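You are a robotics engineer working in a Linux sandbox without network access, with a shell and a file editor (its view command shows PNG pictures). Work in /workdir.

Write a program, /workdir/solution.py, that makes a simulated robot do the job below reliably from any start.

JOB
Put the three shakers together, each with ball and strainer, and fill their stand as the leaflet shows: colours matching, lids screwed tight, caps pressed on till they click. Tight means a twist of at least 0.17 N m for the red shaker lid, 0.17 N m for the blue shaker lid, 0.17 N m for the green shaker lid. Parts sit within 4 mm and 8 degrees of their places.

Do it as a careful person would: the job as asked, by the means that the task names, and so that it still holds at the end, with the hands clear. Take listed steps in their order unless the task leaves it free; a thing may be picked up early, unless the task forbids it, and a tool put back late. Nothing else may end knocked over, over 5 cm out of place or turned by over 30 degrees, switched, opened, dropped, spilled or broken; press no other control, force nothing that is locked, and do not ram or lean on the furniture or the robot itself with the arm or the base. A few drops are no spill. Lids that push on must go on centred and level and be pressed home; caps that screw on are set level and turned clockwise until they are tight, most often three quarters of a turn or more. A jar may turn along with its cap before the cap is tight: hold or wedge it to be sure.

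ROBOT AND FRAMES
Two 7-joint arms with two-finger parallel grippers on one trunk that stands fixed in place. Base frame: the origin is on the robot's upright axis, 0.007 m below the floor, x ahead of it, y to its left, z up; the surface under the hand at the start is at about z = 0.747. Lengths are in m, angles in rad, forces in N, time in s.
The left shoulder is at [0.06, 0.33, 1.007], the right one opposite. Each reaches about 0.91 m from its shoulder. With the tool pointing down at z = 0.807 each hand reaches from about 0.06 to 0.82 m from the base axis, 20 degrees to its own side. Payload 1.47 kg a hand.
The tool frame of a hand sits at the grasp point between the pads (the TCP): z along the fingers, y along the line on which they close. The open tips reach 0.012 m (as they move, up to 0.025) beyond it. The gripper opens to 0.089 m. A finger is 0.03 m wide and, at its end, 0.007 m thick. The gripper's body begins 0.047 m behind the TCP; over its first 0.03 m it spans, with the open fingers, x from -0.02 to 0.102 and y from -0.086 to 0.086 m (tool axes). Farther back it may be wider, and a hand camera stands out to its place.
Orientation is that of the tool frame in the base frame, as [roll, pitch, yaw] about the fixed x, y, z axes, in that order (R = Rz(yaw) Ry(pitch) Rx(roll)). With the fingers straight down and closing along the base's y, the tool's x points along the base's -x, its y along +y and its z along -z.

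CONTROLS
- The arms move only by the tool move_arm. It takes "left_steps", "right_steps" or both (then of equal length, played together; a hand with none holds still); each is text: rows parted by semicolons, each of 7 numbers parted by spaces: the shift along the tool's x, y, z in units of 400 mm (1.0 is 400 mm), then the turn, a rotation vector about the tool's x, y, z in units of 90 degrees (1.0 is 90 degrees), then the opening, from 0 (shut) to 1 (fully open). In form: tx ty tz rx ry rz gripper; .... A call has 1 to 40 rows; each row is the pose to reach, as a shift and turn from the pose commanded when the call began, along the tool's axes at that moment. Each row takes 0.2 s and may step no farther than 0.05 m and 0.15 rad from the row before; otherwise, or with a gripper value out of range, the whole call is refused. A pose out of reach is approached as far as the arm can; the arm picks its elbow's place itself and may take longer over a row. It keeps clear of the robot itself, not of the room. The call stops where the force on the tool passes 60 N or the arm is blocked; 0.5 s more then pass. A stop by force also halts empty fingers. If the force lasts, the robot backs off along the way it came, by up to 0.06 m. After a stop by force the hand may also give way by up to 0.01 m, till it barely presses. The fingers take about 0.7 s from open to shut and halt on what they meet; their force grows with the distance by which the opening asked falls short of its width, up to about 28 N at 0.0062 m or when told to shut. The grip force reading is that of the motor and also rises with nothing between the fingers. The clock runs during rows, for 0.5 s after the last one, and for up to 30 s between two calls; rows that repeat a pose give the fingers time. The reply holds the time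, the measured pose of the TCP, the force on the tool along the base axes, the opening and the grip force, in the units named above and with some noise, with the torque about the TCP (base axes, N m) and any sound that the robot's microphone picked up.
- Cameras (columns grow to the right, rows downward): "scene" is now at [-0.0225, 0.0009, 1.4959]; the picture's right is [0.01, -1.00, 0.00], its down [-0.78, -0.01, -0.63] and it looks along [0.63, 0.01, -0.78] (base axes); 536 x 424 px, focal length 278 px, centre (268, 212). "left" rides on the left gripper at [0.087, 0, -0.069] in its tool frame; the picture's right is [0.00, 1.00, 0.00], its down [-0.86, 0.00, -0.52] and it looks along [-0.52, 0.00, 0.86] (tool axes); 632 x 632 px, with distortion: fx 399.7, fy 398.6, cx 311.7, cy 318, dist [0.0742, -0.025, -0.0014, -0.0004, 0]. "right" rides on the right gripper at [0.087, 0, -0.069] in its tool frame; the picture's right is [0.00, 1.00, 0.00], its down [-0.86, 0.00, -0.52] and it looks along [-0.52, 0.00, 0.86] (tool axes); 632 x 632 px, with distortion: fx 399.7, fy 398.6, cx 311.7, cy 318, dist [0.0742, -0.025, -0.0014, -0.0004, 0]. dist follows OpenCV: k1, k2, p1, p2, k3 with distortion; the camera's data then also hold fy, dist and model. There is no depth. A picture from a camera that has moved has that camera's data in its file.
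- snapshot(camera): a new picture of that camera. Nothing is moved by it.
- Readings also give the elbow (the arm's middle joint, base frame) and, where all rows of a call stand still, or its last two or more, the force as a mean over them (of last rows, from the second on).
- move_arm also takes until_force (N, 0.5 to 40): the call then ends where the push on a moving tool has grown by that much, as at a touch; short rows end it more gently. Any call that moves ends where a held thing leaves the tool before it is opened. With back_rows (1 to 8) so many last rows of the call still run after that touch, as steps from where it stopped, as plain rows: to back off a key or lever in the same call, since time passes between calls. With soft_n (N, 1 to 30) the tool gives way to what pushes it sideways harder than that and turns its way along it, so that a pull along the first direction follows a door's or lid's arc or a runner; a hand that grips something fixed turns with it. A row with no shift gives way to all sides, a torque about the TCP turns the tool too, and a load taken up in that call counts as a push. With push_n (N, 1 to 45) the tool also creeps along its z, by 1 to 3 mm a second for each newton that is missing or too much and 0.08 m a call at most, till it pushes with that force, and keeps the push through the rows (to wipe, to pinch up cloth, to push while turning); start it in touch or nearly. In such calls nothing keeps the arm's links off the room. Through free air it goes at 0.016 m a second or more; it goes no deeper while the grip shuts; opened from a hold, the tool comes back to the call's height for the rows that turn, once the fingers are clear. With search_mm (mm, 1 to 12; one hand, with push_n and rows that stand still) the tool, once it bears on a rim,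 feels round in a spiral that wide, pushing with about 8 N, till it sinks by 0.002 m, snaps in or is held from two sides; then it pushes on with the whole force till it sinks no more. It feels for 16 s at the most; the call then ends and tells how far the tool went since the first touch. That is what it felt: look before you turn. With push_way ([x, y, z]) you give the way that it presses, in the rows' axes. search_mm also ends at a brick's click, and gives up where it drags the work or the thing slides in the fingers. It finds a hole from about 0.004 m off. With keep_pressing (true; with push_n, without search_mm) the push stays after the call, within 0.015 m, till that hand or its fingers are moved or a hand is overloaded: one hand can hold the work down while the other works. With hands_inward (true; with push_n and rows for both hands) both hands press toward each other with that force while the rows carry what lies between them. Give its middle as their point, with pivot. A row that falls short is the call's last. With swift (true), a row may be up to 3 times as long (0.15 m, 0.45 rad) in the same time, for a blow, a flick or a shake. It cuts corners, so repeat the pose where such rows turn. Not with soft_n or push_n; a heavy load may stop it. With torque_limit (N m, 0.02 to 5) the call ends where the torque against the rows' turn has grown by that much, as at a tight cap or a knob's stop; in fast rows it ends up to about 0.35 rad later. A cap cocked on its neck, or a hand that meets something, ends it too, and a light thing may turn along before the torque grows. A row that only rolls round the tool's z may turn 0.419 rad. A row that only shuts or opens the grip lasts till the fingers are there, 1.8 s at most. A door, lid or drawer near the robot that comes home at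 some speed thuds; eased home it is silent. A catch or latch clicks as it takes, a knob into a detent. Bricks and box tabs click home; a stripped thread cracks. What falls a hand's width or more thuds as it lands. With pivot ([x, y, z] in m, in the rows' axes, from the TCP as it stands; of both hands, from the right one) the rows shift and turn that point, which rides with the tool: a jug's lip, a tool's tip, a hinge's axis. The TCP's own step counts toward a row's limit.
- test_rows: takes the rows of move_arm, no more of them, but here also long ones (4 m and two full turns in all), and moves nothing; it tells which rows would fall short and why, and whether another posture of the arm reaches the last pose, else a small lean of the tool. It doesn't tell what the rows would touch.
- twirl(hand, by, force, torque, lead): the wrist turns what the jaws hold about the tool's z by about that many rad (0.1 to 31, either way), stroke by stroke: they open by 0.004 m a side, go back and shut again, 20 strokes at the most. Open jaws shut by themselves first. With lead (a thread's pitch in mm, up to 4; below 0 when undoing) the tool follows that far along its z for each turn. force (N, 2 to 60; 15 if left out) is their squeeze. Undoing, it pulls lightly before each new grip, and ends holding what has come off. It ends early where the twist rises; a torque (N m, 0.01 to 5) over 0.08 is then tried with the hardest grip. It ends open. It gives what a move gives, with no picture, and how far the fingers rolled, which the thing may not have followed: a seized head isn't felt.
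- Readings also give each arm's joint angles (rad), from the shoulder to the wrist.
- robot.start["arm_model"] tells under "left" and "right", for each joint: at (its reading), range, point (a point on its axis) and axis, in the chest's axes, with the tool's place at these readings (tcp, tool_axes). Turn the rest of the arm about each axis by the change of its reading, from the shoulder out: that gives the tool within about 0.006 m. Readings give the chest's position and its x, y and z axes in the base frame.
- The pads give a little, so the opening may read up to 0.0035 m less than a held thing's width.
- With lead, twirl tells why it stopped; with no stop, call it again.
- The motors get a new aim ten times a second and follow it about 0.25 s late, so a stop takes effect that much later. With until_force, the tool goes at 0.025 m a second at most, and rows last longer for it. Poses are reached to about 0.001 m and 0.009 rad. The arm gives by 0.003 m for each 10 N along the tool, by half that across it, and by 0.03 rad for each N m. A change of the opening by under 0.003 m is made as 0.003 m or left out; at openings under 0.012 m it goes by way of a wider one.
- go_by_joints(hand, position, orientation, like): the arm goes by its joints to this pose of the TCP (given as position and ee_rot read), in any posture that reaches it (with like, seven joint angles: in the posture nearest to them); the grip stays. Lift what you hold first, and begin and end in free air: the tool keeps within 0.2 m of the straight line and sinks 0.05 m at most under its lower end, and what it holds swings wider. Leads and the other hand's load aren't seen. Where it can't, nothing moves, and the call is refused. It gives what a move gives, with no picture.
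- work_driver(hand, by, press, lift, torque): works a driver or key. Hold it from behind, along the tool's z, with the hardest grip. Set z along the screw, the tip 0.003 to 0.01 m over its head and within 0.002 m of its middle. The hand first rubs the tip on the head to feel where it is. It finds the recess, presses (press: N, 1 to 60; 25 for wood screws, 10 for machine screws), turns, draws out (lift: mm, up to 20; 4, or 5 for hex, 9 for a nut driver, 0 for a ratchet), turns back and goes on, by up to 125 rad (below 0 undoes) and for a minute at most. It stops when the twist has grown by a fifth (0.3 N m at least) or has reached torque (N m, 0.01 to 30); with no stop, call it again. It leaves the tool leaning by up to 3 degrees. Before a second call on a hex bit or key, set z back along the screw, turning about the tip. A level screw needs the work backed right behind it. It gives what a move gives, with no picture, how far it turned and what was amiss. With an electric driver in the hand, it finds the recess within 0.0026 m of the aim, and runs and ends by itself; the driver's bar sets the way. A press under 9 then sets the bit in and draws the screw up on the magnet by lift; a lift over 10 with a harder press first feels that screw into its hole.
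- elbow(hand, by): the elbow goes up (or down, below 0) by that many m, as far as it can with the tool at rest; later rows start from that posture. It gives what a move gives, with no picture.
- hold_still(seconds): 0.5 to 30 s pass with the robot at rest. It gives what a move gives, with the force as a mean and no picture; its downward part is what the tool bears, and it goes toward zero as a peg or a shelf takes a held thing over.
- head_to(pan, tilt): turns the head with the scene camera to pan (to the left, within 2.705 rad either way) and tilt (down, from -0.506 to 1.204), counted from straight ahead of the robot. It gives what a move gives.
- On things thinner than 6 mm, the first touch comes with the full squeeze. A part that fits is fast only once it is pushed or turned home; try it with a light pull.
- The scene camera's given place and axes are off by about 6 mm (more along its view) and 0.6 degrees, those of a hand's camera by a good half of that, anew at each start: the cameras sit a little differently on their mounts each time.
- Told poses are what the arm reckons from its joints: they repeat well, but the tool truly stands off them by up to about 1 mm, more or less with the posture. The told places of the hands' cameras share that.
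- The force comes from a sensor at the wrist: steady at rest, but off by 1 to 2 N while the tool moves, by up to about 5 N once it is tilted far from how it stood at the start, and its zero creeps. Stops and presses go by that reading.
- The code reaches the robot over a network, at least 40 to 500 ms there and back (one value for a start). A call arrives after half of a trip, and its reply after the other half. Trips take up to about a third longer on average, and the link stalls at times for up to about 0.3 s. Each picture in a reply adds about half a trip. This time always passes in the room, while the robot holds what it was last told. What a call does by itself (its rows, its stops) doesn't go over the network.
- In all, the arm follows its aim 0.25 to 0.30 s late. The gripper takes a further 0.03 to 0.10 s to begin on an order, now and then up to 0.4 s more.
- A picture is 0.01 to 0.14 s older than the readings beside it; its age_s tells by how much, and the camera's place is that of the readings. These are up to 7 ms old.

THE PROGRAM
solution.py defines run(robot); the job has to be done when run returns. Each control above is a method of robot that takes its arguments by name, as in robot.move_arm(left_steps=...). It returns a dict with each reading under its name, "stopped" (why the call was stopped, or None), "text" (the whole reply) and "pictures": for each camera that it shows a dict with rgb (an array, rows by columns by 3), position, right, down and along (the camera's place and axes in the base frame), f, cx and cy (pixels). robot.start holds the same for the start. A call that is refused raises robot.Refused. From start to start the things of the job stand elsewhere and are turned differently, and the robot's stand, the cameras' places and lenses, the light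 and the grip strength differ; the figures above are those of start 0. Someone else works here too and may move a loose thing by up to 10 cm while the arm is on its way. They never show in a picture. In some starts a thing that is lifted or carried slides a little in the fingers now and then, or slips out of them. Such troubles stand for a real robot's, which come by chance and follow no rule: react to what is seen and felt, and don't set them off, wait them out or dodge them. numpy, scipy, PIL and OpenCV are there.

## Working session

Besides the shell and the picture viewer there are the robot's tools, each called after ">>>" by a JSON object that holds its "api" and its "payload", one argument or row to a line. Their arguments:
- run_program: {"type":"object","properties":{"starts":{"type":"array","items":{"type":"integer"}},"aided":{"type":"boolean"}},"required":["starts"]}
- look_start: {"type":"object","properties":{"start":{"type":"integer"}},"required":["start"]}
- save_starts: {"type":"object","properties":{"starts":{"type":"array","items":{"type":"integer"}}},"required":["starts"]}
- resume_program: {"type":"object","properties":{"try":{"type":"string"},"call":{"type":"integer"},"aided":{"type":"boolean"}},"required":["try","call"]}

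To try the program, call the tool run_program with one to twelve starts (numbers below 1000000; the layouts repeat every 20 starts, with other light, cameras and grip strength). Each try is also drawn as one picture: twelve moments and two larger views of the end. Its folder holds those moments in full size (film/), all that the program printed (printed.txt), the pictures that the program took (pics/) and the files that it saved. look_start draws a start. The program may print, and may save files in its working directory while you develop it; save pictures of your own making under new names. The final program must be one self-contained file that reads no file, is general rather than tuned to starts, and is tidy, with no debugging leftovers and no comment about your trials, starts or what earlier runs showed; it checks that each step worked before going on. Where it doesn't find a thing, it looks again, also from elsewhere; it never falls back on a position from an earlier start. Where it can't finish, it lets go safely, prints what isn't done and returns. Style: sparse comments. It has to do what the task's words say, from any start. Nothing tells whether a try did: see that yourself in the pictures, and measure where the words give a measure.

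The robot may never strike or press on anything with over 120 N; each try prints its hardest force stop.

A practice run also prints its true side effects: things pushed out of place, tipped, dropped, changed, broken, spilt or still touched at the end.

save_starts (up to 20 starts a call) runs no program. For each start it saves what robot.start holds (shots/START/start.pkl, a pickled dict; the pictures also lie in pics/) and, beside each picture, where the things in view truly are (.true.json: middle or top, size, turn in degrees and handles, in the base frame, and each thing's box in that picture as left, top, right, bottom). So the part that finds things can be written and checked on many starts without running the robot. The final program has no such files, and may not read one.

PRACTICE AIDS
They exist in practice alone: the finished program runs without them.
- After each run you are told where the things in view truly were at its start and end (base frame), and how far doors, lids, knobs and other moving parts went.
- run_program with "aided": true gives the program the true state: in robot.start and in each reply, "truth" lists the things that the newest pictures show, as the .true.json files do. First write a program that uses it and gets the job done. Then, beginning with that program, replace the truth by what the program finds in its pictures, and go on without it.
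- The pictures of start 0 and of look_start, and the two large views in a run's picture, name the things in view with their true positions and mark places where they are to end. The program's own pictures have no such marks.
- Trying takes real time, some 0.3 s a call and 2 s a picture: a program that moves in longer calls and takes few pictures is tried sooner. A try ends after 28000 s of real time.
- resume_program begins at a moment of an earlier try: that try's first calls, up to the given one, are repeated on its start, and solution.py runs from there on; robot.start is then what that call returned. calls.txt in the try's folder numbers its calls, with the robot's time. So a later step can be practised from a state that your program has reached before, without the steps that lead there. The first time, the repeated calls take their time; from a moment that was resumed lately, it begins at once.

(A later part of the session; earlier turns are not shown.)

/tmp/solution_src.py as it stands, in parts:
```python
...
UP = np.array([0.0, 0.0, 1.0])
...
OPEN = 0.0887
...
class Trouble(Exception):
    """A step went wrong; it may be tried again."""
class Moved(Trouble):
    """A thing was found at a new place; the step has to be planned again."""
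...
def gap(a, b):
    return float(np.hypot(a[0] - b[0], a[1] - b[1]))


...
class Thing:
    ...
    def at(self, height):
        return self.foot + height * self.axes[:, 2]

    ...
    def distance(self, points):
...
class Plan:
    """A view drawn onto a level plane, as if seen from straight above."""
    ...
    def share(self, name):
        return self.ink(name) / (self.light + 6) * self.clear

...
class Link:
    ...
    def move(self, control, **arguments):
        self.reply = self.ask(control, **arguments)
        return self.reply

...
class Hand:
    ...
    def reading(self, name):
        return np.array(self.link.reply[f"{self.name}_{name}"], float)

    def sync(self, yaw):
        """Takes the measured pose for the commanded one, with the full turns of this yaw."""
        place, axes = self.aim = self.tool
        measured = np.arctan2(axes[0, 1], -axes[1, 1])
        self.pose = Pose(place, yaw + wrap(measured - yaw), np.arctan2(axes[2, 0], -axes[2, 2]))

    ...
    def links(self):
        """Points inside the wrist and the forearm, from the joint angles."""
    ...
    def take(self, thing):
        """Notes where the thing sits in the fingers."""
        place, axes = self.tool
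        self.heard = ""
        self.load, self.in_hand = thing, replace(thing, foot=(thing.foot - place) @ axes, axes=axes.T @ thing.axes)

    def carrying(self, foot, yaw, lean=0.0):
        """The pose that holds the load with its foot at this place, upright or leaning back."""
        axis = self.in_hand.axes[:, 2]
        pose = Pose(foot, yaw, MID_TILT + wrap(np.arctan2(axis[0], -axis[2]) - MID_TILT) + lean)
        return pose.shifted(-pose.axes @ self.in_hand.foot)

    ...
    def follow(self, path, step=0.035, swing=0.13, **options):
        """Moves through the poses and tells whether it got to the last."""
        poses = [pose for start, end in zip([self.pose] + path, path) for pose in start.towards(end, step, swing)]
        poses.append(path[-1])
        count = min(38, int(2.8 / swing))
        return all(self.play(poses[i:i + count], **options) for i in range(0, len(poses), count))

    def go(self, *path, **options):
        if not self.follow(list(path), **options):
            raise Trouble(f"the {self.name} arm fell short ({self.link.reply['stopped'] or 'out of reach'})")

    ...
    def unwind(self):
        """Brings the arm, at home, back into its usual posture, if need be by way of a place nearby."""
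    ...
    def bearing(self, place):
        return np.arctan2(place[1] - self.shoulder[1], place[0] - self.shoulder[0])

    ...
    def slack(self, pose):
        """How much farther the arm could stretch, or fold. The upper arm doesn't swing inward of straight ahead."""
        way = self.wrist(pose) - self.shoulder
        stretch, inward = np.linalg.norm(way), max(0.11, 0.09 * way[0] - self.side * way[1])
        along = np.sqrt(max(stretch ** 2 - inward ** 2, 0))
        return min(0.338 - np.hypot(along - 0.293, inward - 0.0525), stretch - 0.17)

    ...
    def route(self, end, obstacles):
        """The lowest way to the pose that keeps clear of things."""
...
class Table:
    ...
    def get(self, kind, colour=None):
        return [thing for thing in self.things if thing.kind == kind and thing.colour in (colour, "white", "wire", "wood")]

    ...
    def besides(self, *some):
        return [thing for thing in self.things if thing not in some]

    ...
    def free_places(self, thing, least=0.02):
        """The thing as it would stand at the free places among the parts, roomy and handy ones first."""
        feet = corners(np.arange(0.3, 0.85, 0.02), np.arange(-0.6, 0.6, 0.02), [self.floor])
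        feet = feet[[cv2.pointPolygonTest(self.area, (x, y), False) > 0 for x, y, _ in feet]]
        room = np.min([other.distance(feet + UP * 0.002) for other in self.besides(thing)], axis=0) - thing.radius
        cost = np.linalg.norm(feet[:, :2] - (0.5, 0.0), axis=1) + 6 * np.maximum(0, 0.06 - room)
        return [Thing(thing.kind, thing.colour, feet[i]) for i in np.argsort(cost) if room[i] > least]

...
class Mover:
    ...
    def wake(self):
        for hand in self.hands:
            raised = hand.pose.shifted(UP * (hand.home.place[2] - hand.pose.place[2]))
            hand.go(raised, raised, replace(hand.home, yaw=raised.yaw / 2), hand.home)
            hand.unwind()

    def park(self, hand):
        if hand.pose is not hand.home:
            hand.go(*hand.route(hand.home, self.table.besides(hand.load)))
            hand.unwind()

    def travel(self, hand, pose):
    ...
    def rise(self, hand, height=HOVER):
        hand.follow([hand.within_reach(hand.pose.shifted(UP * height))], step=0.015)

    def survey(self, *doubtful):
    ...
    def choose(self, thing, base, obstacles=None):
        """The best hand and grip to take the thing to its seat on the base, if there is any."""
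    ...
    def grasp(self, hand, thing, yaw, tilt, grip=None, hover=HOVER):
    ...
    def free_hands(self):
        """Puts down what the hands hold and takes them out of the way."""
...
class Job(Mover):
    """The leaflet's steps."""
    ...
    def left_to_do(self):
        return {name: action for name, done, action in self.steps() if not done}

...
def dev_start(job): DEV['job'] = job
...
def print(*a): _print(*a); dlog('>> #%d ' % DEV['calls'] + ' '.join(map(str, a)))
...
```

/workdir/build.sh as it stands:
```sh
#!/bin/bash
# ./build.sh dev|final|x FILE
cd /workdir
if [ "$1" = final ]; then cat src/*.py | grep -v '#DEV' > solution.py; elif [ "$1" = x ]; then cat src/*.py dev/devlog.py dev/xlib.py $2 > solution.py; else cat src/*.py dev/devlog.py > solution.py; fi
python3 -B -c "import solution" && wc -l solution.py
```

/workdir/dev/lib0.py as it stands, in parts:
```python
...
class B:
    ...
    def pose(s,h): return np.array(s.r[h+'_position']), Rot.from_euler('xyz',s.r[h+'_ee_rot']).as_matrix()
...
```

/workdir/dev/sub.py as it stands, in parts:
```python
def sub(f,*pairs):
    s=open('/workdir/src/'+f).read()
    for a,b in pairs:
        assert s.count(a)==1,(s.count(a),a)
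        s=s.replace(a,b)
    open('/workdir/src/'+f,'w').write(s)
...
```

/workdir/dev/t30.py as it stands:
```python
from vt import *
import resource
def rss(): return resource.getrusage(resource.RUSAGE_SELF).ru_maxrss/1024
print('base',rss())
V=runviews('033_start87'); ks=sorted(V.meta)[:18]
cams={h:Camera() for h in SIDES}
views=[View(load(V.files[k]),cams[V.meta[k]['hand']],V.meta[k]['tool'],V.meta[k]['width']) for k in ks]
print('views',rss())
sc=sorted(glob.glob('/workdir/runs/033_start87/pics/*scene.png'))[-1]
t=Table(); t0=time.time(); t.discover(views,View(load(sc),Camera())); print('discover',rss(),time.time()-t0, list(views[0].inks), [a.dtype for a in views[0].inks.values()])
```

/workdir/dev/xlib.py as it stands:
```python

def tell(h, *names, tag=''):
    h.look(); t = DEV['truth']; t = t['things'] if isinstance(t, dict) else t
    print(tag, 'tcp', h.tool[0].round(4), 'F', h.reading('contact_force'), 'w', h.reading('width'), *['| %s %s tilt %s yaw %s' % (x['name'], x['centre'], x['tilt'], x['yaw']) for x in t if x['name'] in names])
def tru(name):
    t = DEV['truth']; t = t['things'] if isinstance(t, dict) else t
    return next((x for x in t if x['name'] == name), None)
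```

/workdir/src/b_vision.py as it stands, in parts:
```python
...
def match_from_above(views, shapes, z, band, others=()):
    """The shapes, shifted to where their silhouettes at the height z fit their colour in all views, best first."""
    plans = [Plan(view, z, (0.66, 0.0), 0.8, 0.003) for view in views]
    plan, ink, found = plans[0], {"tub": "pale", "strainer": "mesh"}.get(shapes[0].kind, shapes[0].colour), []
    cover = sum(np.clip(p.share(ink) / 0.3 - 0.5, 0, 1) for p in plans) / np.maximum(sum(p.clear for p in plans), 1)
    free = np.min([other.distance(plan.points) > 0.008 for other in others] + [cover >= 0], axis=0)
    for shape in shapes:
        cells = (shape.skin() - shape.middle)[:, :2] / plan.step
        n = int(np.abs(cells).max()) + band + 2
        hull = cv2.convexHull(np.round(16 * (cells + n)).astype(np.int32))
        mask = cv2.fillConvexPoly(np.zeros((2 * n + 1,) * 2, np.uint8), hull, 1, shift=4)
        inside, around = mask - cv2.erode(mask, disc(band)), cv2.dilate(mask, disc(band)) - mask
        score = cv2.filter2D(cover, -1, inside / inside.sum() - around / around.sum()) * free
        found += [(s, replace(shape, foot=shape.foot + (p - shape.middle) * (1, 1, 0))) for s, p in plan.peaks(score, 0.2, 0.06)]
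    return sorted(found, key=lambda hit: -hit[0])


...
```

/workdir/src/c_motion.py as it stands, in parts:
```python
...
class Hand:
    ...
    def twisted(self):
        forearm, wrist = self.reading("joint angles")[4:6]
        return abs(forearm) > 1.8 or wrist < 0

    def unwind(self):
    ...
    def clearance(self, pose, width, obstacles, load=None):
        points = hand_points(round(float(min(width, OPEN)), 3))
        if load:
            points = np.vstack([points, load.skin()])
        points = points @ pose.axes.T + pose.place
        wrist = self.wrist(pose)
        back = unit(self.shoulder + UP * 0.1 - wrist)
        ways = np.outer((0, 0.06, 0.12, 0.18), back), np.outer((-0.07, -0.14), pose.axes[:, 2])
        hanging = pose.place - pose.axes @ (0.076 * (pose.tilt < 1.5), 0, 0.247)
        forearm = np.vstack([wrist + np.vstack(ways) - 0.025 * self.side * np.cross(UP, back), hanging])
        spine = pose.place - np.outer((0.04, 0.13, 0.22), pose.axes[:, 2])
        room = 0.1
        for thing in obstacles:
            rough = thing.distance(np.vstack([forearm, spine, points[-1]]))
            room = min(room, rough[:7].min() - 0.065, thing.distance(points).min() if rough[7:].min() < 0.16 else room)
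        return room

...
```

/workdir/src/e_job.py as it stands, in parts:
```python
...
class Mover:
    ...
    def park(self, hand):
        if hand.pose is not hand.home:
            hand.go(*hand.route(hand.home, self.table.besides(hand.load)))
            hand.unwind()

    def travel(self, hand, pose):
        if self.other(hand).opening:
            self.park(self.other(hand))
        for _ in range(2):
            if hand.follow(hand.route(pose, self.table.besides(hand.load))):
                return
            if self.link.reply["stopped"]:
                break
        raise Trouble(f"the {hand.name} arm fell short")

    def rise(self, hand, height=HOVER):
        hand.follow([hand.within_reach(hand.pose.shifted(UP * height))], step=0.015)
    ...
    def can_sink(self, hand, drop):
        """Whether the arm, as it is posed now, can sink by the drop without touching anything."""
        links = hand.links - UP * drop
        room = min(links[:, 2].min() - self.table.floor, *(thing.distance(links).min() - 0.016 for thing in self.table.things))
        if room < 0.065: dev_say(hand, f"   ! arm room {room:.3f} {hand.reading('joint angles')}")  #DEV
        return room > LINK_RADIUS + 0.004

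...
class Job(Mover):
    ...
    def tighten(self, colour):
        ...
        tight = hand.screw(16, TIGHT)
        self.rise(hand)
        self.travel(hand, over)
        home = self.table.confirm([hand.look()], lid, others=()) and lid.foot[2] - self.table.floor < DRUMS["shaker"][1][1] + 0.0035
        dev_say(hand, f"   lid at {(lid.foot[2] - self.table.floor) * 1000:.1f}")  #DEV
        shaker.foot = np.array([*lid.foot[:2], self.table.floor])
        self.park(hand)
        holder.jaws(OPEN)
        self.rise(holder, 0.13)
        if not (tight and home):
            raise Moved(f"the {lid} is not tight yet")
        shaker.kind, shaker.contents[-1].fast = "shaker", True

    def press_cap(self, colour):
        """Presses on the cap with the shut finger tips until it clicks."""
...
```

```bash
cd /workdir/dev && cat sub.py && cat > e40.py <<'E'
from sub import *
sub(C,('''        forearm, wrist = self.reading("joint angles")[4:6]
        return abs(forearm) > 1.8 or wrist < 0
''','''        shoulder, forearm, wrist = self.reading("joint angles")[[0, 4, 5]]
        return shoulder > 1.8 or abs(forearm) > 1.8 or wrist < 0
'''),
('''        forearm = np.vstack([wrist + np.vstack(ways) - 0.025 * self.side * np.cross(UP, back), hanging])
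''','''        inward = self.side * np.cross(UP, back)
        forearm = np.vstack([wrist + np.vstack(ways) - 0.025 * inward, wrist + 0.02 * inward, hanging])
'''),
('rough[:7].min() - 0.065, thing.distance(points).min() if rough[7:].min()','rough[:8].min() - 0.065, thing.distance(points).min() if rough[8:].min()'))
sub(E,('''            hand.go(*hand.route(hand.home, self.table.besides(hand.load)))
            hand.unwind()
''','''            if hand.follow(hand.route(hand.home, self.table.besides(hand.load))) or not self.link.reply["stopped"]:
                hand.unwind()
            if gap(hand.pose.place, hand.home.place) > 0.2:
                raise Trouble(f"the {hand.name} arm doesn't get out of the way")
'''),
('''        for _ in range(2):
            if hand.follow(hand.route(pose, self.table.besides(hand.load))):
                return
            if self.link.reply["stopped"]:
                break
''','''        for _ in range(2):
            if hand.follow(hand.route(pose, self.table.besides(hand.load))):
                return
            if self.link.reply["stopped"]:
                break
            if hand.twisted:
                self.park(hand)
'''),
('''        links = hand.links - UP * drop
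        room = min(links[:, 2].min() - self.table.floor, *(thing.distance(links).min() - 0.016 for thing in self.table.things))
''','''        links, margin = hand.links - UP * drop, 0.016 - 0.001 * len(self.tried)
        room = min(links[:, 2].min() - self.table.floor, *(thing.distance(links).min() - margin for thing in self.table.things))
'''),
('''        self.rise(holder, 0.13)
        if not (tight and home):
            raise Moved(f"the {lid} is not tight yet")
        shaker.kind, shaker.contents[-1].fast = "shaker", True
''','''        self.rise(holder, 0.13)
        if not (tight and home):
            raise Moved(f"the {lid} is not tight yet")
        shaker.kind, shaker.contents[-1].fast = "shaker", True
        self.tried.clear()
'''))
sub(B,('''    plans = [Plan(view, z, (0.66, 0.0), 0.8, 0.003) for view in views]
    plan, ink, found = plans[0], {"tub": "pale", "strainer": "mesh"}.get(shapes[0].kind, shapes[0].colour), []
    cover = sum(np.clip(p.share(ink) / 0.3 - 0.5, 0, 1) for p in plans) / np.maximum(sum(p.clear for p in plans), 1)
''','''    ink, cover, count, found = {"tub": "pale", "strainer": "mesh"}.get(shapes[0].kind, shapes[0].colour), 0, 0, []
    for view in views:
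        plan = Plan(view, z, (0.66, 0.0), 0.8, 0.003)
        cover, count = cover + np.clip(plan.share(ink) / 0.3 - 0.5, 0, 1), count + plan.clear
    cover = cover / np.maximum(count, 1)
'''))
E
python3 e40.py && OMP_NUM_THREADS=1 python3 t30.py; cat dryall.sh; cat dry.py
```

```text
def sub(f,*pairs):
    s=open('/workdir/src/'+f).read()
    for a,b in pairs:
        assert s.count(a)==1,(s.count(a),a)
        s=s.replace(a,b)
    open('/workdir/src/'+f,'w').write(s)
def between(f,a,b,new):
    s=open('/workdir/src/'+f).read(); i=s.index(a); j=s.index(b,i) if b else len(s)
    open('/workdir/src/'+f,'w').write(s[:i]+new+s[j:])
A,B,C,D,E=[f+'.py' for f in ('a_model','b_vision','c_motion','d_table','e_job')]
base 80.31640625
views 138.08203125
discover 405.75390625 16.765435218811035 ['white', 'wood', 'red', 'blue', 'green', 'tint'] [dtype('float32'), dtype('float32'), dtype('float32'), dtype('float32'), dtype('float32'), dtype('float32')]
#!/bin/bash
cd /workdir/dev; export OMP_NUM_THREADS=1
(python3 dry.py $(seq $1 2 $2) 2>&1 | grep -v '^ ' & python3 dry.py $(seq $(($1+1)) 2 $2) 2>&1 | grep -v '^ '; wait) | sed 's/tilts.*[a-z][a-z][01]\.[0-9]//' | sort -n | cut -c1-150
"""Dry run of the planner on the true layouts, with a perfect robot and no vision."""
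from vt import *
import pickle
def layout(s):
    T={}
    for f in glob.glob(f'/workdir/shots/{s}/pics/*.true.json'):
        for t in json.load(open(f))['things']: T[(t['name'],tuple(t['centre']))]=t
    th=[x for x in map(from_truth,T.values()) if x]; th.sort(key=lambda t:t.kind!='stand')
    st=pickle.load(open(f'/workdir/shots/{s}/start.pkl','rb'))
    import os; f=f'/workdir/shots/{s}/leaf.pkl'
    if not os.path.exists(f):
        g=dict(globals()); import inspect; exec(inspect.getsource(spot_leaflet).replace('0.45','0.1'),g)
        pickle.dump(vars(g['spot_leaflet'](View(st['pictures']['scene'],Camera()),th[0].foot[2])),open(f,'wb'))
    return st,[Thing(**pickle.load(open(f,'rb')))]+th
class R: pass
def play(self,poses,**o):
    self.pose=poses[-1]; self.link.reply=self.reply=dict(self.link.reply); n=self.name
    self.reply[n+'_position']=self.pose.place; self.reply[n+'_ee_rot']=Rotation.from_matrix(self.pose.axes).as_euler('xyz')
    if self.opening: self.reply[n+'_width']=self.opening; self.was=self.opening
    else: self.reply[n+'_width']=self.was-GAPE
    self.heard='snap'; assert min(map(self.slack,poses))>-0.016,min(map(self.slack,poses)); return True
Hand.lower=lambda s,p,*a:s.play([p.shifted(UP*.001)]) and 0; Hand.play=play; Hand.look=lambda s:None; Hand.screw=lambda *a:True
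def confirm(self,views,t,spread=None,others=None):
    if others is not None: t.foot=np.array([*t.foot[:2],self.floor+.142])
    return True
def check_seat(self,hand,t,base): t.foot=seated(t,base).foot; t.axes=np.eye(3)
Table.confirm=confirm; Job.can_sink=lambda *a:True; Hand.raise_elbow=Job.check_load=Hand.unwind=lambda *a:None; Job.check_seat=check_seat
import warnings; warnings.simplefilter('ignore')
def dry(s,jit=0):
    r=R(); r.start,th=layout(s%20); j=Job(r); T=j.table; T.things=th; T.floor=th[1].foot[2]; rng=np.random.default_rng(s)
    T.area=cv2.convexHull(np.vstack([t.foot for t in th[1:]]+[th[1].skin()])[:,:2].astype('f4'))
    for k,c,n in [(k,c,1) for k in('cup','lid','cap') for c in COLOURS]+[('tub','white',1),('strainer','white',3),('ball','wire',3)]:
        while len(T.get(k,c))<n: p=T.free_places(Thing(k,c,None),0.035); T.things.append(p[rng.integers(min(len(p),30))])
    if s>=20:
        for t in ([T.stand] if s>=40 else [])+[T.things[i] for i in rng.integers(2,len(T.things),3)]:
            for _ in range(200):
                a=rng.uniform(0,6.3); g=replace(t,foot=t.foot+rng.uniform(.02,.1)*np.array([np.cos(a),np.sin(a),0]))
                if min(o.distance(g.skin()).min() for o in T.besides(t))>.015 and cv2.pointPolygonTest(T.area,tuple(g.foot[:2]),True)>-.02: t.foot=g.foot; break
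    DEV['lines'].clear(); t0=time.time(); j.wake(); res='ok'
    try:
        for _ in range(80):
            if not (todo:=j.left_to_do()): break
            name,a=next(iter(todo.items()))
            with suppress(Moved): a()
        else: res='LOOP '+name
    except (Trouble,AssertionError) as e: res='FAIL %s: %r'%(name,e)
    if res!="ok": save(topview(T.things,T.area,title=str(s)),f"/tmp/dry{s}.png")
    L=[l for l in DEV['lines'] if '->' in l]
    print(s,res,'%.0fs'%(time.time()-t0),len(L),'moves; tilts',' '.join(l.split('[')[0].split()[-1][:3]+l.split(' t')[-1][:4].strip() for l in L if abs(float(l.split(' t')[-1].split()[0]))>.5),*[l[:30] for l in DEV['lines'] if l.startswith('pull')],*[l.split()[1][0]+l.split()[3] for l in DEV['lines'] if l.startswith('holding')])
if __name__=='__main__':
    for s in map(int,sys.argv[1:]): dry(s)
    if len(sys.argv)==2: print('\n'.join(l for l in DEV['lines'] if not l.startswith(' ')))
```

```bash
cd /workdir && sed -i 's/return shoulder > 1.8 or/return shoulder > 1.5 or/' src/c_motion.py && ./build.sh dev && timeout 570 dev/dryall.sh 0 19
```

```text
1706 solution.py
0 ok 2s 23 moves; tilts  l-1.57 l-1.57 l-1.57
1 ok 5s 25 moves;  l-1.57 l-1.57 l-1.57
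2 ok 3s 22 moves;  l-1.57 l-1.57 l-1.57
3 ok 3s 22 moves;  r1.57 r1.57 r1.57
4 ok 3s 24 moves; tilts  l-1.57 l-1.57 l-1.57
5 ok 4s 22 moves;  l-2.0 l-2.0 l-2.0
6 ok 2s 22 moves;  l-1.57 l-1.57 l-1.57
7 ok 5s 23 moves; tilts  r1.35 r1.57 r1.57
8 ok 3s 23 moves;  l-1.57 l-1.57 l-1.57
9 ok 4s 23 moves;  l-1.57 l-1.57 l-1.57
10 ok 4s 24 moves;  l-1.57 l-1.57 l-1.57
11 ok 4s 23 moves;  r1.57 r1.57 r1.57
12 ok 5s 23 moves;  l-1.57 l-1.57 l-1.57
13 ok 4s 24 moves;  l-1.57 r1.8 r1.8
14 ok 3s 22 moves;  l-1.57 l-1.57 l-1.57
15 ok 8s 28 moves; tilts  pull [-0.15563323 -0.03712545  r1.57 r1.57 r1.57
16 ok 6s 23 moves;  l-1.57 l-1.57 l-1.8
17 ok 3s 24 moves;  l-1.57 l-1.57 l-1.57
18 ok 5s 27 moves;  pull [-0.13985162  0.00644397  r1.35 r1.35 r1.57
19 ok 7s 23 moves;  l-1.57 l-1.57 l-1.57
```

>>> {"api": "run_program", "payload": {
  "starts": [104,105,106,107,109,110]
}}

```text
start 104: the program ran to its end; ended at 2734 s after 1145 calls; force stops 0; side effects: none; picture: runs/034_start104/film.png
truly, at the start (base frame, m): shaker stand middle [0.743, 0.136, 0.762], turned -96.0 degrees; red shaker cup middle [0.542, 0.298, 0.824], turned -86.0 degrees; whisk ball middle [0.772, 0.46, 0.764], turned -122.0 degrees; strainer middle [0.623, 0.43, 0.757], turned 43.0 degrees; blue shaker cup middle [0.619, 0.106, 0.824], turned 95.0 degrees; whisk ball middle [0.639, 0.351, 0.764], turned -168.0 degrees; strainer middle [0.493, 0.002, 0.757], turned -34.0 degrees; green shaker cup middle [0.685, 0.522, 0.824], turned -101.0 degrees; whisk ball middle [0.805, 0.376, 0.764], turned 64.0 degrees; strainer middle [0.58, 0.188, 0.757], turned 57.0 degrees; whey tub middle [0.497, -0.249, 0.788], turned 145.0 degrees; red shaker lid middle [0.711, -0.126, 0.767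], turned 74.0 degrees; red spout cap middle [0.547, 0.113, 0.756], turned 36.0 degrees; blue shaker lid middle [0.495, -0.1, 0.767], turned -51.0 degrees; blue spout cap middle [0.633, -0.273, 0.756], turned 115.0 degrees; green shaker lid middle [0.605, -0.119, 0.767], turned 142.0 degrees
truly, at the end (base frame, m): shaker stand middle [0.743, 0.136, 0.762], turned -96.0 degrees; red shaker cup middle [0.758, 0.27, 0.832], turned -87.0 degrees; strainer middle [0.623, 0.43, 0.757], turned 43.0 degrees; blue shaker cup middle [0.749, 0.181, 0.832], turned 109.0 degrees; strainer middle [0.493, 0.002, 0.757], turned -34.0 degrees; green shaker cup middle [0.737, 0.091, 0.832], turned -138.0 degrees; whisk ball middle [0.984, 0.748, 0.764], turned -177.0 degrees; strainer middle [0.58, 0.188, 0.757], turned 57.0 degrees; whey tub middle [0.497, -0.249, 0.788], turned 145.0 degrees; red shaker lid middle [0.711, -0.126, 0.767], turned 74.0 degrees; red spout cap middle [0.547, 0.113, 0.756], turned 36.0 degrees; blue shaker lid middle [0.495, -0.1, 0.767], turned -51.0 degrees; blue spout cap middle [0.633, -0.273, 0.756], turned 115.0 degrees; green shaker lid middle [0.605, -0.119, 0.767], turned 142.0 degrees; green spout cap middle [0.6, -0.009, 0.756], turned 129.0 degrees; cable sheave middle [0.503, -0.603, 0.755], turned -94.0 degrees
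blue shaker's ball: the ball slipped out of the fingers
the ball is not to be seen; looking again
blue shaker's ball: the ball is not where it was
the ball is not to be seen; looking again
green shaker's ball: the fingers missed the ball
the ball is not to be seen; looking again
green shaker's ball: the fingers missed the ball
the ball is not to be seen; looking again
green shaker's ball: the fingers missed the ball
the ball is not to be seen; looking again
green shaker's ball: the fingers missed the ball
the ball is not to be seen; looking again
green shaker's ball: the fingers missed the ball
the ball is not to be seen; looking again
green shaker's ball: the fingers missed the ball
the ball is not to be seen; looking again
green shaker's ball: the fingers missed the ball
the ball is not to be seen; looking again
green shaker's ball: the ball can't be gripped where it is
the ball is not to be seen; looking again
Stopped because the step 'green shaker's ball' keeps failing. Not done: green shaker's ball, red shaker's strainer, blue shaker's strainer, green shaker's strainer, red shaker's lid, red lid tight, blue shaker's lid, blue lid tight, green shaker's lid, green lid tight, red shaker's cap, red cap clicked, blue shaker's cap, blue cap clicked, green shaker's cap, green cap clicked, tub in the stand.

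start 105: the program ran to its end; ended at 1396 s after 600 calls; force stops 0; side effects: none; picture: runs/034_start105/film.png
truly, at the start (base frame, m): shaker stand middle [0.695, -0.055, 0.76], turned -91.0 degrees; red shaker cup middle [0.84, 0.035, 0.821], turned -50.0 degrees; whisk ball middle [0.446, 0.091, 0.761], turned 89.0 degrees; strainer middle [0.57, -0.139, 0.754], turned 35.0 degrees; blue shaker cup middle [0.541, 0.11, 0.821], turned -40.0 degrees; whisk ball middle [0.659, 0.25, 0.761], turned -135.0 degrees; strainer middle [0.575, 0.25, 0.754], turned 74.0 degrees; green shaker cup middle [0.647, 0.335, 0.821], turned -6.0 degrees; whisk ball middle [0.452, 0.294, 0.761], turned 79.0 degrees; strainer middle [0.491, -0.219, 0.754], turned -173.0 degrees; whey tub middle [0.529, -0.043, 0.786], turned 118.0 degrees; red shaker lid middle [0.66, -0.427, 0.765], turned -35.0 degrees; red spout cap middle [0.471, -0.149, 0.753], turned 12.0 degrees; blue shaker lid middle [0.544, -0.311, 0.765], turned -35.0 degrees; blue spout cap middle [0.482, -0.439, 0.753], turned -157.0 degrees; green shaker lid middle [0.66, -0.305, 0.765], turned 152.0 degrees
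truly, at the end (base frame, m): shaker stand middle [0.695, -0.055, 0.76], turned -91.0 degrees; red shaker cup middle [0.698, 0.08, 0.829], turned -49.0 degrees; blue shaker cup middle [0.696, -0.01, 0.829], turned -53.0 degrees; green shaker cup middle [0.695, -0.1, 0.829], turned -45.0 degrees; whey tub middle [0.694, -0.189, 0.794], turned 122.0 degrees; red shaker lid middle [0.698, 0.08, 0.915], turned 177.0 degrees; red spout cap middle [0.698, 0.08, 0.931], turned 29.0 degrees; blue shaker lid middle [0.696, -0.01, 0.915], turned -177.0 degrees; blue spout cap middle [0.696, -0.01, 0.931], turned -116.0 degrees; green shaker lid middle [0.695, -0.1, 0.915], turned -26.0 degrees; green spout cap middle [0.695, -0.1, 0.931], turned -72.0 degrees; address label middle [0.564, 0.57, 0.819], turned -91.0 degrees; label feeder middle [0.59, 0.57, 0.781], turned -91.0 degrees
All three shakers and the tub are in the stand.

start 106: the program ran to its end; ended at 1646 s after 757 calls; force stops 0; side effects: none; picture: runs/034_start106/film.png
truly, at the start (base frame, m): shaker stand middle [0.708, 0.04, 0.747], turned -88.0 degrees; red shaker cup middle [0.554, 0.255, 0.808], turned 16.0 degrees; whisk ball middle [0.618, 0.437, 0.748], turned -3.0 degrees; strainer middle [0.39, 0.286, 0.741], turned 55.0 degrees; blue shaker cup middle [0.551, 0.176, 0.808], turned -86.0 degrees; whisk ball middle [0.517, 0.371, 0.748], turned -106.0 degrees; strainer middle [0.777, 0.266, 0.741], turned 91.0 degrees; green shaker cup middle [0.646, 0.345, 0.808], turned 78.0 degrees; whisk ball middle [0.856, 0.204, 0.748], turned -70.0 degrees; strainer middle [0.527, 0.062, 0.741], turned -13.0 degrees; whey tub middle [0.562, -0.141, 0.773], turned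 90.0 degrees; red shaker lid middle [0.684, -0.372, 0.752], turned -174.0 degrees; red spout cap middle [0.598, 0.041, 0.74], turned 71.0 degrees; blue shaker lid middle [0.479, -0.104, 0.752], turned -178.0 degrees; blue spout cap middle [0.593, -0.318, 0.74], turned -33.0 degrees; green shaker lid middle [0.505, -0.318, 0.752], turned 59.0 degrees
truly, at the end (base frame, m): shaker stand middle [0.708, 0.04, 0.747], turned -88.0 degrees; red shaker cup middle [0.703, 0.175, 0.816], turned 44.0 degrees; blue shaker cup middle [0.707, 0.084, 0.816], turned -125.0 degrees; green shaker cup middle [0.71, -0.005, 0.816], turned 33.0 degrees; whey tub middle [0.714, -0.095, 0.781], turned 100.0 degrees; red shaker lid middle [0.703, 0.175, 0.902], turned 20.0 degrees; red spout cap middle [0.703, 0.175, 0.918], turned 120.0 degrees; blue shaker lid middle [0.707, 0.084, 0.902], turned -12.0 degrees; blue spout cap middle [0.707, 0.084, 0.918], turned 8.0 degrees; green shaker lid middle [0.71, -0.005, 0.902], turned -89.0 degrees; green spout cap middle [0.71, -0.005, 0.918], turned -79.0 degrees; address label middle [0.514, 0.639, 0.806], turned -87.0 degrees; label feeder middle [0.54, 0.64, 0.768], turned -87.0 degrees
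blue shaker's ball: the ball slipped out of the fingers
blue shaker's ball: the ball is not where it was
blue shaker in the stand: the left arm fell short (out of reach)
All three shakers and the tub are in the stand.

start 107: the program ran to its end; ended at 1227 s after 575 calls; force stops 0; side effects: none; picture: runs/034_start107/film.png
truly, at the start (base frame, m): shaker stand middle [0.734, 0.118, 0.758], turned -87.0 degrees; red shaker cup middle [0.637, 0.041, 0.82], turned -172.0 degrees; whisk ball middle [0.571, 0.362, 0.759], turned 85.0 degrees; strainer middle [0.628, 0.149, 0.753], turned 110.0 degrees; blue shaker cup middle [0.655, 0.349, 0.82], turned -176.0 degrees; whisk ball middle [0.5, 0.242, 0.759], turned 100.0 degrees; strainer middle [0.529, 0.108, 0.753], turned -7.0 degrees; green shaker cup middle [0.647, 0.46, 0.82], turned 152.0 degrees; whisk ball middle [0.495, 0.346, 0.759], turned 90.0 degrees; strainer middle [0.484, -0.026, 0.753], turned -73.0 degrees; whey tub middle [0.616, -0.038, 0.784], turned 15.0 degrees; red shaker lid middle [0.645, -0.252, 0.763], turned -153.0 degrees; red spout cap middle [0.477, 0.043, 0.751], turned -80.0 degrees; blue shaker lid middle [0.588, -0.131, 0.763], turned 15.0 degrees; blue spout cap middle [0.444, -0.208, 0.751], turned 94.0 degrees; green shaker lid middle [0.73, -0.138, 0.763], turned -109.0 degrees
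truly, at the end (base frame, m): shaker stand middle [0.734, 0.118, 0.758], turned -87.0 degrees; red shaker cup middle [0.729, 0.253, 0.828], turned 162.0 degrees; blue shaker cup middle [0.733, 0.163, 0.828], turned 163.0 degrees; green shaker cup middle [0.737, 0.074, 0.828], turned 69.0 degrees; whey tub middle [0.741, -0.017, 0.792], turned 23.0 degrees; red shaker lid middle [0.729, 0.253, 0.913], turned 29.0 degrees; red spout cap middle [0.729, 0.253, 0.929], turned -52.0 degrees; blue shaker lid middle [0.733, 0.163, 0.913], turned -61.0 degrees; blue spout cap middle [0.733, 0.163, 0.929], turned 146.0 degrees; green shaker lid middle [0.737, 0.074, 0.913], turned 58.0 degrees; green spout cap middle [0.737, 0.074, 0.929], turned -114.0 degrees; address label middle [0.533, 0.716, 0.817], turned -86.0 degrees
All three shakers and the tub are in the stand.

start 109: the program ran to its end; ended at 1522 s after 632 calls; force stops 0; side effects: none; picture: runs/034_start109/film.png
truly, at the start (base frame, m): shaker stand middle [0.673, -0.048, 0.761], turned -74.0 degrees; red shaker cup middle [0.622, 0.34, 0.822], turned -148.0 degrees; strainer middle [0.476, 0.153, 0.755], turned 27.0 degrees; blue shaker cup middle [0.642, 0.213, 0.822], turned 170.0 degrees; whisk ball middle [0.469, 0.317, 0.762], turned 132.0 degrees; strainer middle [0.824, 0.105, 0.755], turned -97.0 degrees; green shaker cup middle [0.803, 0.198, 0.822], turned -37.0 degrees; whisk ball middle [0.828, 0.315, 0.762], turned 168.0 degrees; strainer middle [0.48, -0.112, 0.755], turned -143.0 degrees; whey tub middle [0.529, 0.057, 0.787], turned -16.0 degrees; red shaker lid middle [0.683, -0.289, 0.766], turned 31.0 degrees; red spout cap middle [0.545, -0.265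, 0.754], turned -5.0 degrees; blue shaker lid middle [0.536, -0.339, 0.766], turned 17.0 degrees; blue spout cap middle [0.66, -0.366, 0.754], turned -6.0 degrees; green shaker lid middle [0.468, -0.209, 0.766], turned -41.0 degrees; green spout cap middle [0.464, -0.378, 0.754], turned 75.0 degrees
truly, at the end (base frame, m): shaker stand middle [0.673, -0.048, 0.761], turned -74.0 degrees; red shaker cup middle [0.636, 0.082, 0.83], turned 159.0 degrees; blue shaker cup middle [0.661, -0.006, 0.83], turned 132.0 degrees; green shaker cup middle [0.686, -0.092, 0.83], turned -88.0 degrees; whey tub middle [0.712, -0.178, 0.795], turned -32.0 degrees; red shaker lid middle [0.636, 0.082, 0.916], turned -178.0 degrees; red spout cap middle [0.636, 0.082, 0.932], turned 24.0 degrees; blue shaker lid middle [0.661, -0.006, 0.916], turned -145.0 degrees; blue spout cap middle [0.661, -0.006, 0.932], turned 27.0 degrees; green shaker lid middle [0.686, -0.092, 0.916], turned -160.0 degrees; green spout cap middle [0.686, -0.092, 0.932], turned 103.0 degrees; address label middle [0.547, 0.623, 0.82], turned -88.0 degrees; label feeder middle [0.573, 0.624, 0.782], turned -88.0 degrees
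blue shaker's lid: the blue lid is not where it was
All three shakers and the tub are in the stand.

start 110: the program ran to its end; ended at 1699 s after 711 calls; force stops 0; side effects: none; picture: runs/034_start110/film.png
truly, at the start (base frame, m): shaker stand middle [0.724, 0.069, 0.751], turned -86.0 degrees; red shaker cup middle [0.6, 0.273, 0.813], turned -174.0 degrees; whisk ball middle [0.606, 0.394, 0.752], turned 3.0 degrees; strainer middle [0.463, -0.024, 0.746], turned 12.0 degrees; blue shaker cup middle [0.498, 0.397, 0.813], turned -135.0 degrees; whisk ball middle [0.477, 0.253, 0.752], turned 34.0 degrees; strainer middle [0.577, 0.2, 0.746], turned -74.0 degrees; green shaker cup middle [0.688, 0.337, 0.813], turned 47.0 degrees; whisk ball middle [0.542, 0.032, 0.752], turned -125.0 degrees; strainer middle [0.596, -0.04, 0.746], turned -25.0 degrees; whey tub middle [0.472, -0.298, 0.777], turned 48.0 degrees; red shaker lid middle [0.566, -0.198, 0.756], turned 85.0 degrees; red spout cap middle [0.599, 0.119, 0.744], turned -10.0 degrees; blue shaker lid middle [0.629, -0.312, 0.756], turned -85.0 degrees; blue spout cap middle [0.725, -0.314, 0.744], turned 124.0 degrees; green shaker lid middle [0.708, -0.195, 0.756], turned 14.0 degrees
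truly, at the end (base frame, m): shaker stand middle [0.724, 0.069, 0.751], turned -86.0 degrees; red shaker cup middle [0.715, 0.203, 0.821], turned 163.0 degrees; blue shaker cup middle [0.722, 0.114, 0.821], turned 153.0 degrees; green shaker cup middle [0.728, 0.024, 0.821], turned -28.0 degrees; whey tub middle [0.735, -0.066, 0.785], turned 57.0 degrees; red shaker lid middle [0.715, 0.203, 0.906], turned -96.0 degrees; red spout cap middle [0.715, 0.203, 0.923], turned 24.0 degrees; blue shaker lid middle [0.722, 0.114, 0.906], turned 96.0 degrees; blue spout cap middle [0.722, 0.114, 0.923], turned -136.0 degrees; green shaker lid middle [0.728, 0.024, 0.906], turned -175.0 degrees; green spout cap middle [0.728, 0.024, 0.923], turned 121.0 degrees; cable sheave middle [0.501, -0.649, 0.744], turned -92.0 degrees
tub in the stand: the tub slipped out of the fingers
All three shakers and the tub are in the stand.
```

```bash
cd /workdir; grep -n -B12 -A14 "slipped" runs/034_start104/log.txt | cut -c1-200 | head -50; echo ======; grep -n -B6 -A12 "slipped" runs/034_start106/log.txt | cut -c1-200;  grep -n -B8 -A8 "fell short" runs/034_start106/log.txt | cut -c1-230
```

```text
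25-   #98 seen red cup d(-0.6 0.1 0.9) lean0.3 q0.92
26-ball [0.771 0.459] -> red cup [0.758 0.269] left t0.2 y0.2 -0.1 |#98 219s
27-   #100 seen ball d(1.1 1.0 0.0) lean0.0 q0.87
28-   #102 seen ball d(-2.4 -0.1 0.0) lean0.0 q0.81
29-   #106 seen red cup d(0.1 -0.4 0.7) lean0.0 q0.96
30-   set above -0.3 |#108 239s
31-   ! #109 ['heard: thud']
32-   wire 0.23 |#112 245s thud
33-ball [0.802 0.376] -> blue cup [0.747 0.18 ] left t0.4 y-0.5 -0.2 |#112 245s thud
34-   #114 seen ball d(2.1 -1.0 0.0) lean0.0 q0.66
35-   #116 seen ball d(-1.1 1.1 0.0) lean0.0 q0.73
36-   ! #119 ['heard: thud', 'stopped in row 10 (left hand): the held thing left the tool; the commanded pose is now the measured one']
37:>> #119 blue shaker's ball: the ball slipped out of the fingers
38-   #170 found ball 
39->> #170 the ball is not to be seen; looking again
40-   #216 found ball 0.35 [ 0.617 -0.753  0.764] l0.00 y0.0 | 0.29 [0.985 0.75  0.764] l0.00 y0.0
41-ball [0.637 0.351] -> blue cup [0.748 0.18 ] left t0.2 y0.0 -0.2 |#216 484s thud
42-   #219 seen ball d(0.0 0.0 0.0) lean0.0 q0.00
43->> #219 blue shaker's ball: the ball is not where it was
44-   #267 stock ball d(0.0 0.0 0.0) q0.00
45-   #267 stock ball d(0.0 0.0 0.0) q0.00
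46-   #267 found ball 0.61 [0.708 0.348 0.764] l0.00 y0.0
47-   #267 found ball 
48->> #267 the ball is not to be seen; looking again
49-   #313 stock ball d(-0.0 -1.2 0.0) q0.31
50-   #313 found ball 0.35 [ 0.617 -0.753  0.764] l0.00 y0.0 | 0.33 [0.984 0.746 0.764] l0.00 y0.0
51-ball [0.708 0.348] -> blue cup [0.748 0.18 ] left t0.8 y-1.0 -0.2 |#313 722s thud
======
32-   ! #110 ['heard: thud']
33-   wire 0.37 |#113 232s thud
34-ball [0.517 0.372] -> blue cup [0.707 0.086] left t0.2 y0.1 -0.4 |#113 232s thud
35-   #115 seen ball d(-1.1 -0.0 0.0) lean0.0 q0.89
36-   #117 seen ball d(-2.4 -0.0 0.0) lean0.0 q0.76
37-   ! #120 ['heard: thud', 'stopped in row 14 (left hand): the held thing left the tool; the commanded pose is now the measured one']
38:>> #120 blue shaker's ball: the ball slipped out of the fingers
39-   #171 stock ball d(5.8 0.6 0.0) q0.52
40-   #171 found ball 0.44 [0.479 0.079 0.748] l0.00 y0.0
41-ball [0.855 0.204] -> blue cup [0.707 0.085] left t0.6 y-0.8 -0.4 |#171 349s thud
42-   #174 seen ball d(0.0 0.0 0.0) lean0.0 q0.00
43->> #174 blue shaker's ball: the ball is not where it was
44-   #223 stock ball d(0.0 0.0 0.0) q0.44
45-   #223 stock ball d(0.0 0.0 0.0) q0.00
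46-   #223 found ball 0.51 [0.853 0.275 0.748] l0.00 y0.0
47-ball [0.853 0.275] -> blue cup [0.707 0.085] left t0.4 y-0.1 -0.4 |#223 466s thud
48-   #226 seen ball d(4.2 1.0 0.0) lean0.0 q0.81
49-   #228 seen ball d(0.0 0.0 0.0) lean0.0 q0.72
50-   #232 seen blue cup d(-0.1 0.4 -0.6) lean0.0 q1.00
136-   #436 seen blue lid d(0.3 2.0 -4.7) lean0.0 q0.67
137-   lid at 143.5 |#436 951s
138-blue shaker [0.44  0.061] -> stand [0.707 0.085] left t0.2 y-0.6 -1.0 |#440 963s
139-   #445 seen blue shaker d(0.9 -0.2 0.3) lean0.0 q0.90
140-   #447 seen blue shaker d(-0.3 0.5 -0.1) lean0.0 q0.82
141-   #449 seen blue shaker d(0.1 0.2 0.5) lean0.0 q0.98
142-   held #452 blue shaker d(-7.0 0.0 0.4) lean4.2 q0.29
143-   #452 seen stand d(-0.2 0.5 -0.0) lean0.0 q0.85
144:>> #453 blue shaker in the stand: the left arm fell short (out of reach)
145-   aside [0.5 0.1] y-0.5 t0.20 lean 0.00 above 22.3 |#458 1000s
146-   #509 found blue shaker 152.95 [0.504 0.099 0.822] l0.00 y2.3
147-blue shaker [0.504 0.099] -> stand [0.707 0.085] left t0.4 y-0.5 -1.0 |#509 1102s
148-   #512 seen blue shaker d(-0.4 0.6 -0.5) lean0.0 q0.89
149-   #514 seen blue shaker d(-0.0 0.1 -0.1) lean0.0 q0.88
150-   #516 seen blue shaker d(0.0 0.3 0.5) lean0.0 q0.90
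151-   held #519 blue shaker d(-2.3 0.0 -0.6) lean0.7 q0.68
152-   #519 seen stand d(-0.1 0.5 -0.0) lean0.0 q1.00
```

View /workdir/runs/034_start104/film.png

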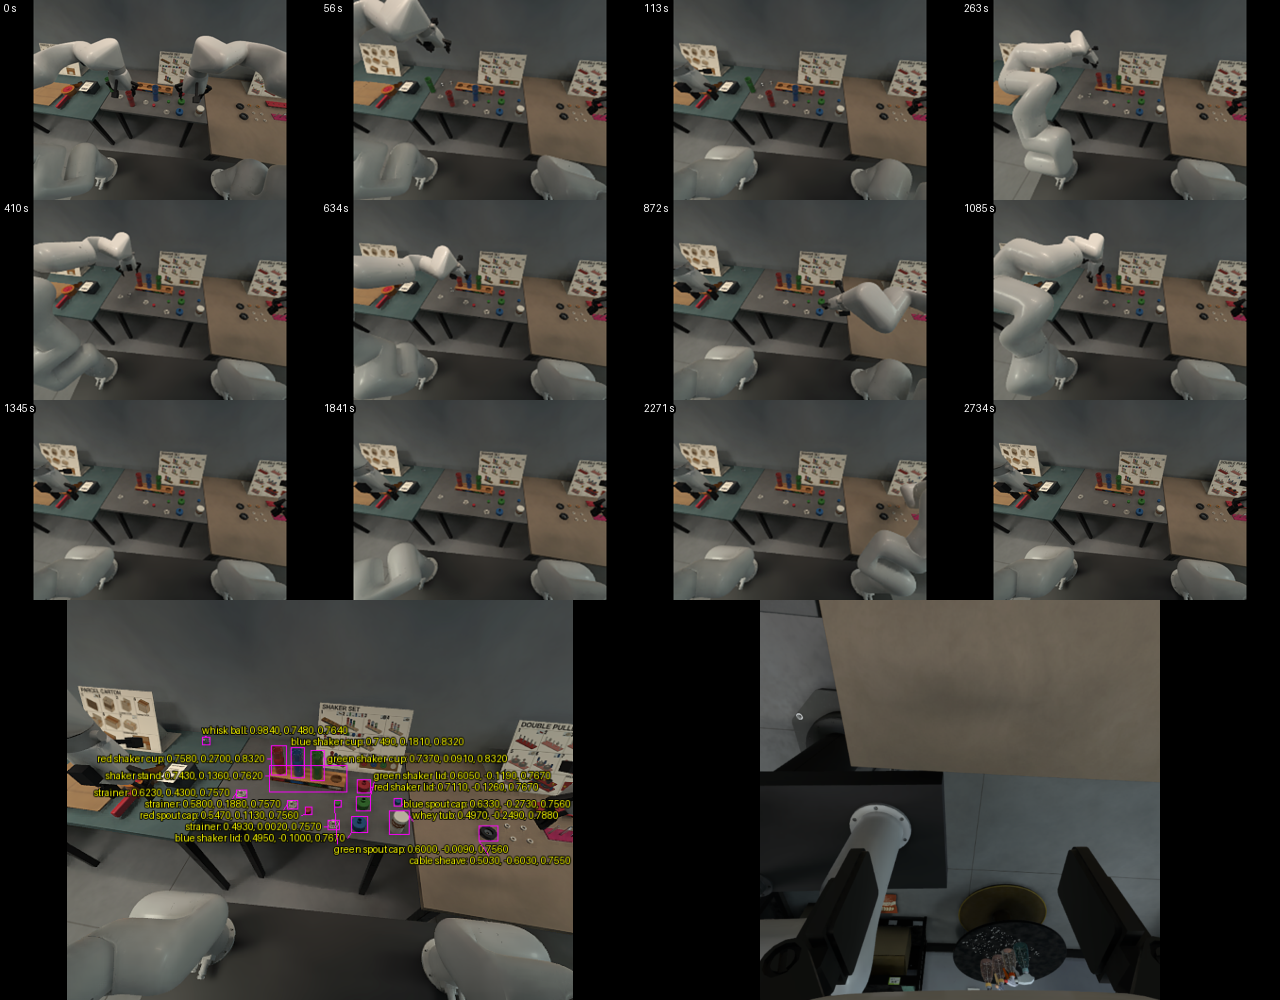

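```bash
cd /workdir && cat dev/xlib.py && grep -h -A4 "held thing left" runs/0{18,19,2*,3*}_*/log.txt | grep -v "seen\|^--" | cut -c1-130 | head -40
cat > dev/x5.py <<'E'
def _run(robot):
    job = Job(robot); dev_start(job); job.wake(); job.survey(); T = job.table
    while 'ball' not in (name := next(iter(job.left_to_do()))):
        try: job.left_to_do()[name]()
        except Trouble as t: print(t); job.free_hands(); job.survey()
    for h, step in ((0.19, 0.0), (0.04, 0.034), (0.19, 0.012), (0.19, 0.02), (0.19, 0.034), (0.19, 0.012)):
        try:
            ball = next(b for b in sorted(T.get('ball'), key=lambda b: -b.foot[1]) if job.choose(b, b))
            c = job.choose(ball, ball); hand = c.hand
            job.grasp(hand, ball, c.yaw_from, c.tilt); hand.take(ball); job.rise(hand)
            best = (0,)
            for p in T.free_places(ball, 0.03)[::3]:
                for a in np.arange(-1.6, 1.7, 0.4):
                    d = np.array([np.cos(a), np.sin(a), 0])
                    if min(hand.slack(hand.carrying(p.at(h) + s * d, hand.bearing(p.foot))) for s in (-.15, .3)) < 0.0: continue
                    pts = p.middle + np.outer(np.arange(0, .5, .02), d)
                    ok = np.min([o.distance(pts) for o in T.besides(ball)], axis=0) > 0.035
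                    ok &= np.array([cv2.pointPolygonTest(T.area, (x, y), True) > -0.03 for x, y, _ in pts])
                    n = np.argmin(np.append(ok, False))
                    if n > best[0]: best = (n, p, d)
            n, p, d = best
            a = hand.carrying(p.at(h) - d * step * 5, hand.bearing(p.foot))
            job.travel(hand, a)
            place, axes = hand.aim
            rows = [(*(d * step * i) @ axes / 0.4, 0, 0, 0, 0 if i < 5 else 0.6) for i in range(1, 10)]
            hand.link.move('move_arm', **{hand.name + '_steps': ';'.join(' '.join('%.5f' % v for v in r) for r in rows)})
            hand.load = None; hand.opening = OPEN; hand.sync(a.yaw); job.rise(hand, 0.2 - h + .01)
            ball.foot = p.foot
            job.survey(ball)
            print('drop h', h, 'v', step * 5, 'lane', n * .02, 'from', p.foot[:2].round(2), 'rolled', ((ball.foot - p.foot) @ d).round(3), 'aside', np.cross(d, ball.foot - p.foot)[2].round(3))
        except Trouble as t:
            print(t); job.free_hands(); job.survey()
E
./build.sh x dev/x5.py
```

```text
def tell(h, *names, tag=''):
    h.look(); t = DEV['truth']; t = t['things'] if isinstance(t, dict) else t
    print(tag, 'tcp', h.tool[0].round(4), 'F', h.reading('contact_force'), 'w', h.reading('width'), *['| %s %s tilt %s yaw %s' % (x['name'], x['centre'], x['tilt'], x['yaw']) for x in t if x['name'] in names])
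def tru(name):
    t = DEV['truth']; t = t['things'] if isinstance(t, dict) else t
    return next((x for x in t if x['name'] == name), None)
   ! #175 ['heard: thud', 'stopped in row 13 (left hand): the held thing left the tool; the commanded pose is now the measured one
Traceback (most recent call last):
  File "solution.py", line 1326, in run
    try: _run(Spy(robot))
         ~~~~^^^^^^^^^^^^
>> #140 red shaker's ball: the ball slipped out of the fingers
   #187 stock ball d(0.5 0.5 0.0) q0.57
   #187 stock ball d(11.9 5.8 0.0) q0.14
   #187 stock ball d(3.6 1.4 0.0) q0.47
   ! #518 ['hardest press of base, trunk or arm so far: 66 N', 'stops so far: 3', 'stopped in row 5 (right hand): the held thing l
>> #519 blue shaker's cap: the blue cap is not in its place
   #565 stock blue cap d(-1.4 0.7 -0.5) q0.24
   #565 stock tub d(-4.7 0.5 -0.0) q0.66
   ! #484 ['stopped in row 5 (left hand): the held thing left the tool; the commanded pose is now the measured one']
green cap [ 0.755 -0.152] -> green shaker [0.729 0.031] right t0.6 y1.3 0.5 |#485 1032s
   ! #123 ['heard: thud', 'stopped in row 5 (left hand): the held thing left the tool; the commanded pose is now the measured one'
>> #123 blue shaker's ball: the ball slipped out of the fingers
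   #171 stock ball d(-0.0 -1.1 0.0) q0.51
   #171 stock ball d(0.0 0.0 0.0) q0.00
ball [0.896 0.3  ] -> blue cup [0.702 0.129] left t0.8 y-0.4 -0.3 |#171 353s thud
   ! #167 ['heard: thud', 'stopped in row 11 (right hand): the held thing left the tool; the commanded pose is now the measured on
>> #167 red shaker's strainer: the strainer slipped out of the fingers
   #215 stock strainer d(0.3 -0.6 -0.6) q0.12
strainer [0.567 0.01 ] -> red cup [ 0.641 -0.001] left t0.8 y-0.2 -0.5 |#215 450s thud
   ! #172 ['heard: thud', 'stopped in row 10 (left hand): the held thing left the tool; the commanded pose is now the measured one
>> #172 red shaker's strainer: the strainer slipped out of the fingers
   #220 stock strainer d(1.8 1.4 -0.7) q0.14
strainer [0.631 0.117] -> red cup [0.787 0.022] left t0.8 y-1.6 -0.4 |#220 457s thud
   ! #596 ['heard: thud', 'stopped in row 12 (left hand): the held thing left the tool; the commanded pose is now the measured one
>> #596 blue shaker's cap: the blue cap slipped out of the fingers
   #644 stock blue cap d(0.0 0.6 0.0) q0.01
blue cap [ 0.363 -0.235] -> blue shaker [0.696 0.028] right t0.6 y-1.3 0.5 |#644 1424s
   ! #119 ['heard: thud', 'stopped in row 10 (left hand): the held thing left the tool; the commanded pose is now the measured one
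>> #119 blue shaker's ball: the ball slipped out of the fingers
   #170 found ball 
   #216 found ball 0.35 [ 0.617 -0.753  0.764] l0.00 y0.0 | 0.29 [0.985 0.75  0.764] l0.00 y0.0
   ! #120 ['heard: thud', 'stopped in row 14 (left hand): the held thing left the tool; the commanded pose is now the measured one
>> #120 blue shaker's ball: the ball slipped out of the fingers
   #171 stock ball d(5.8 0.6 0.0) q0.52
1745 solution.py
```

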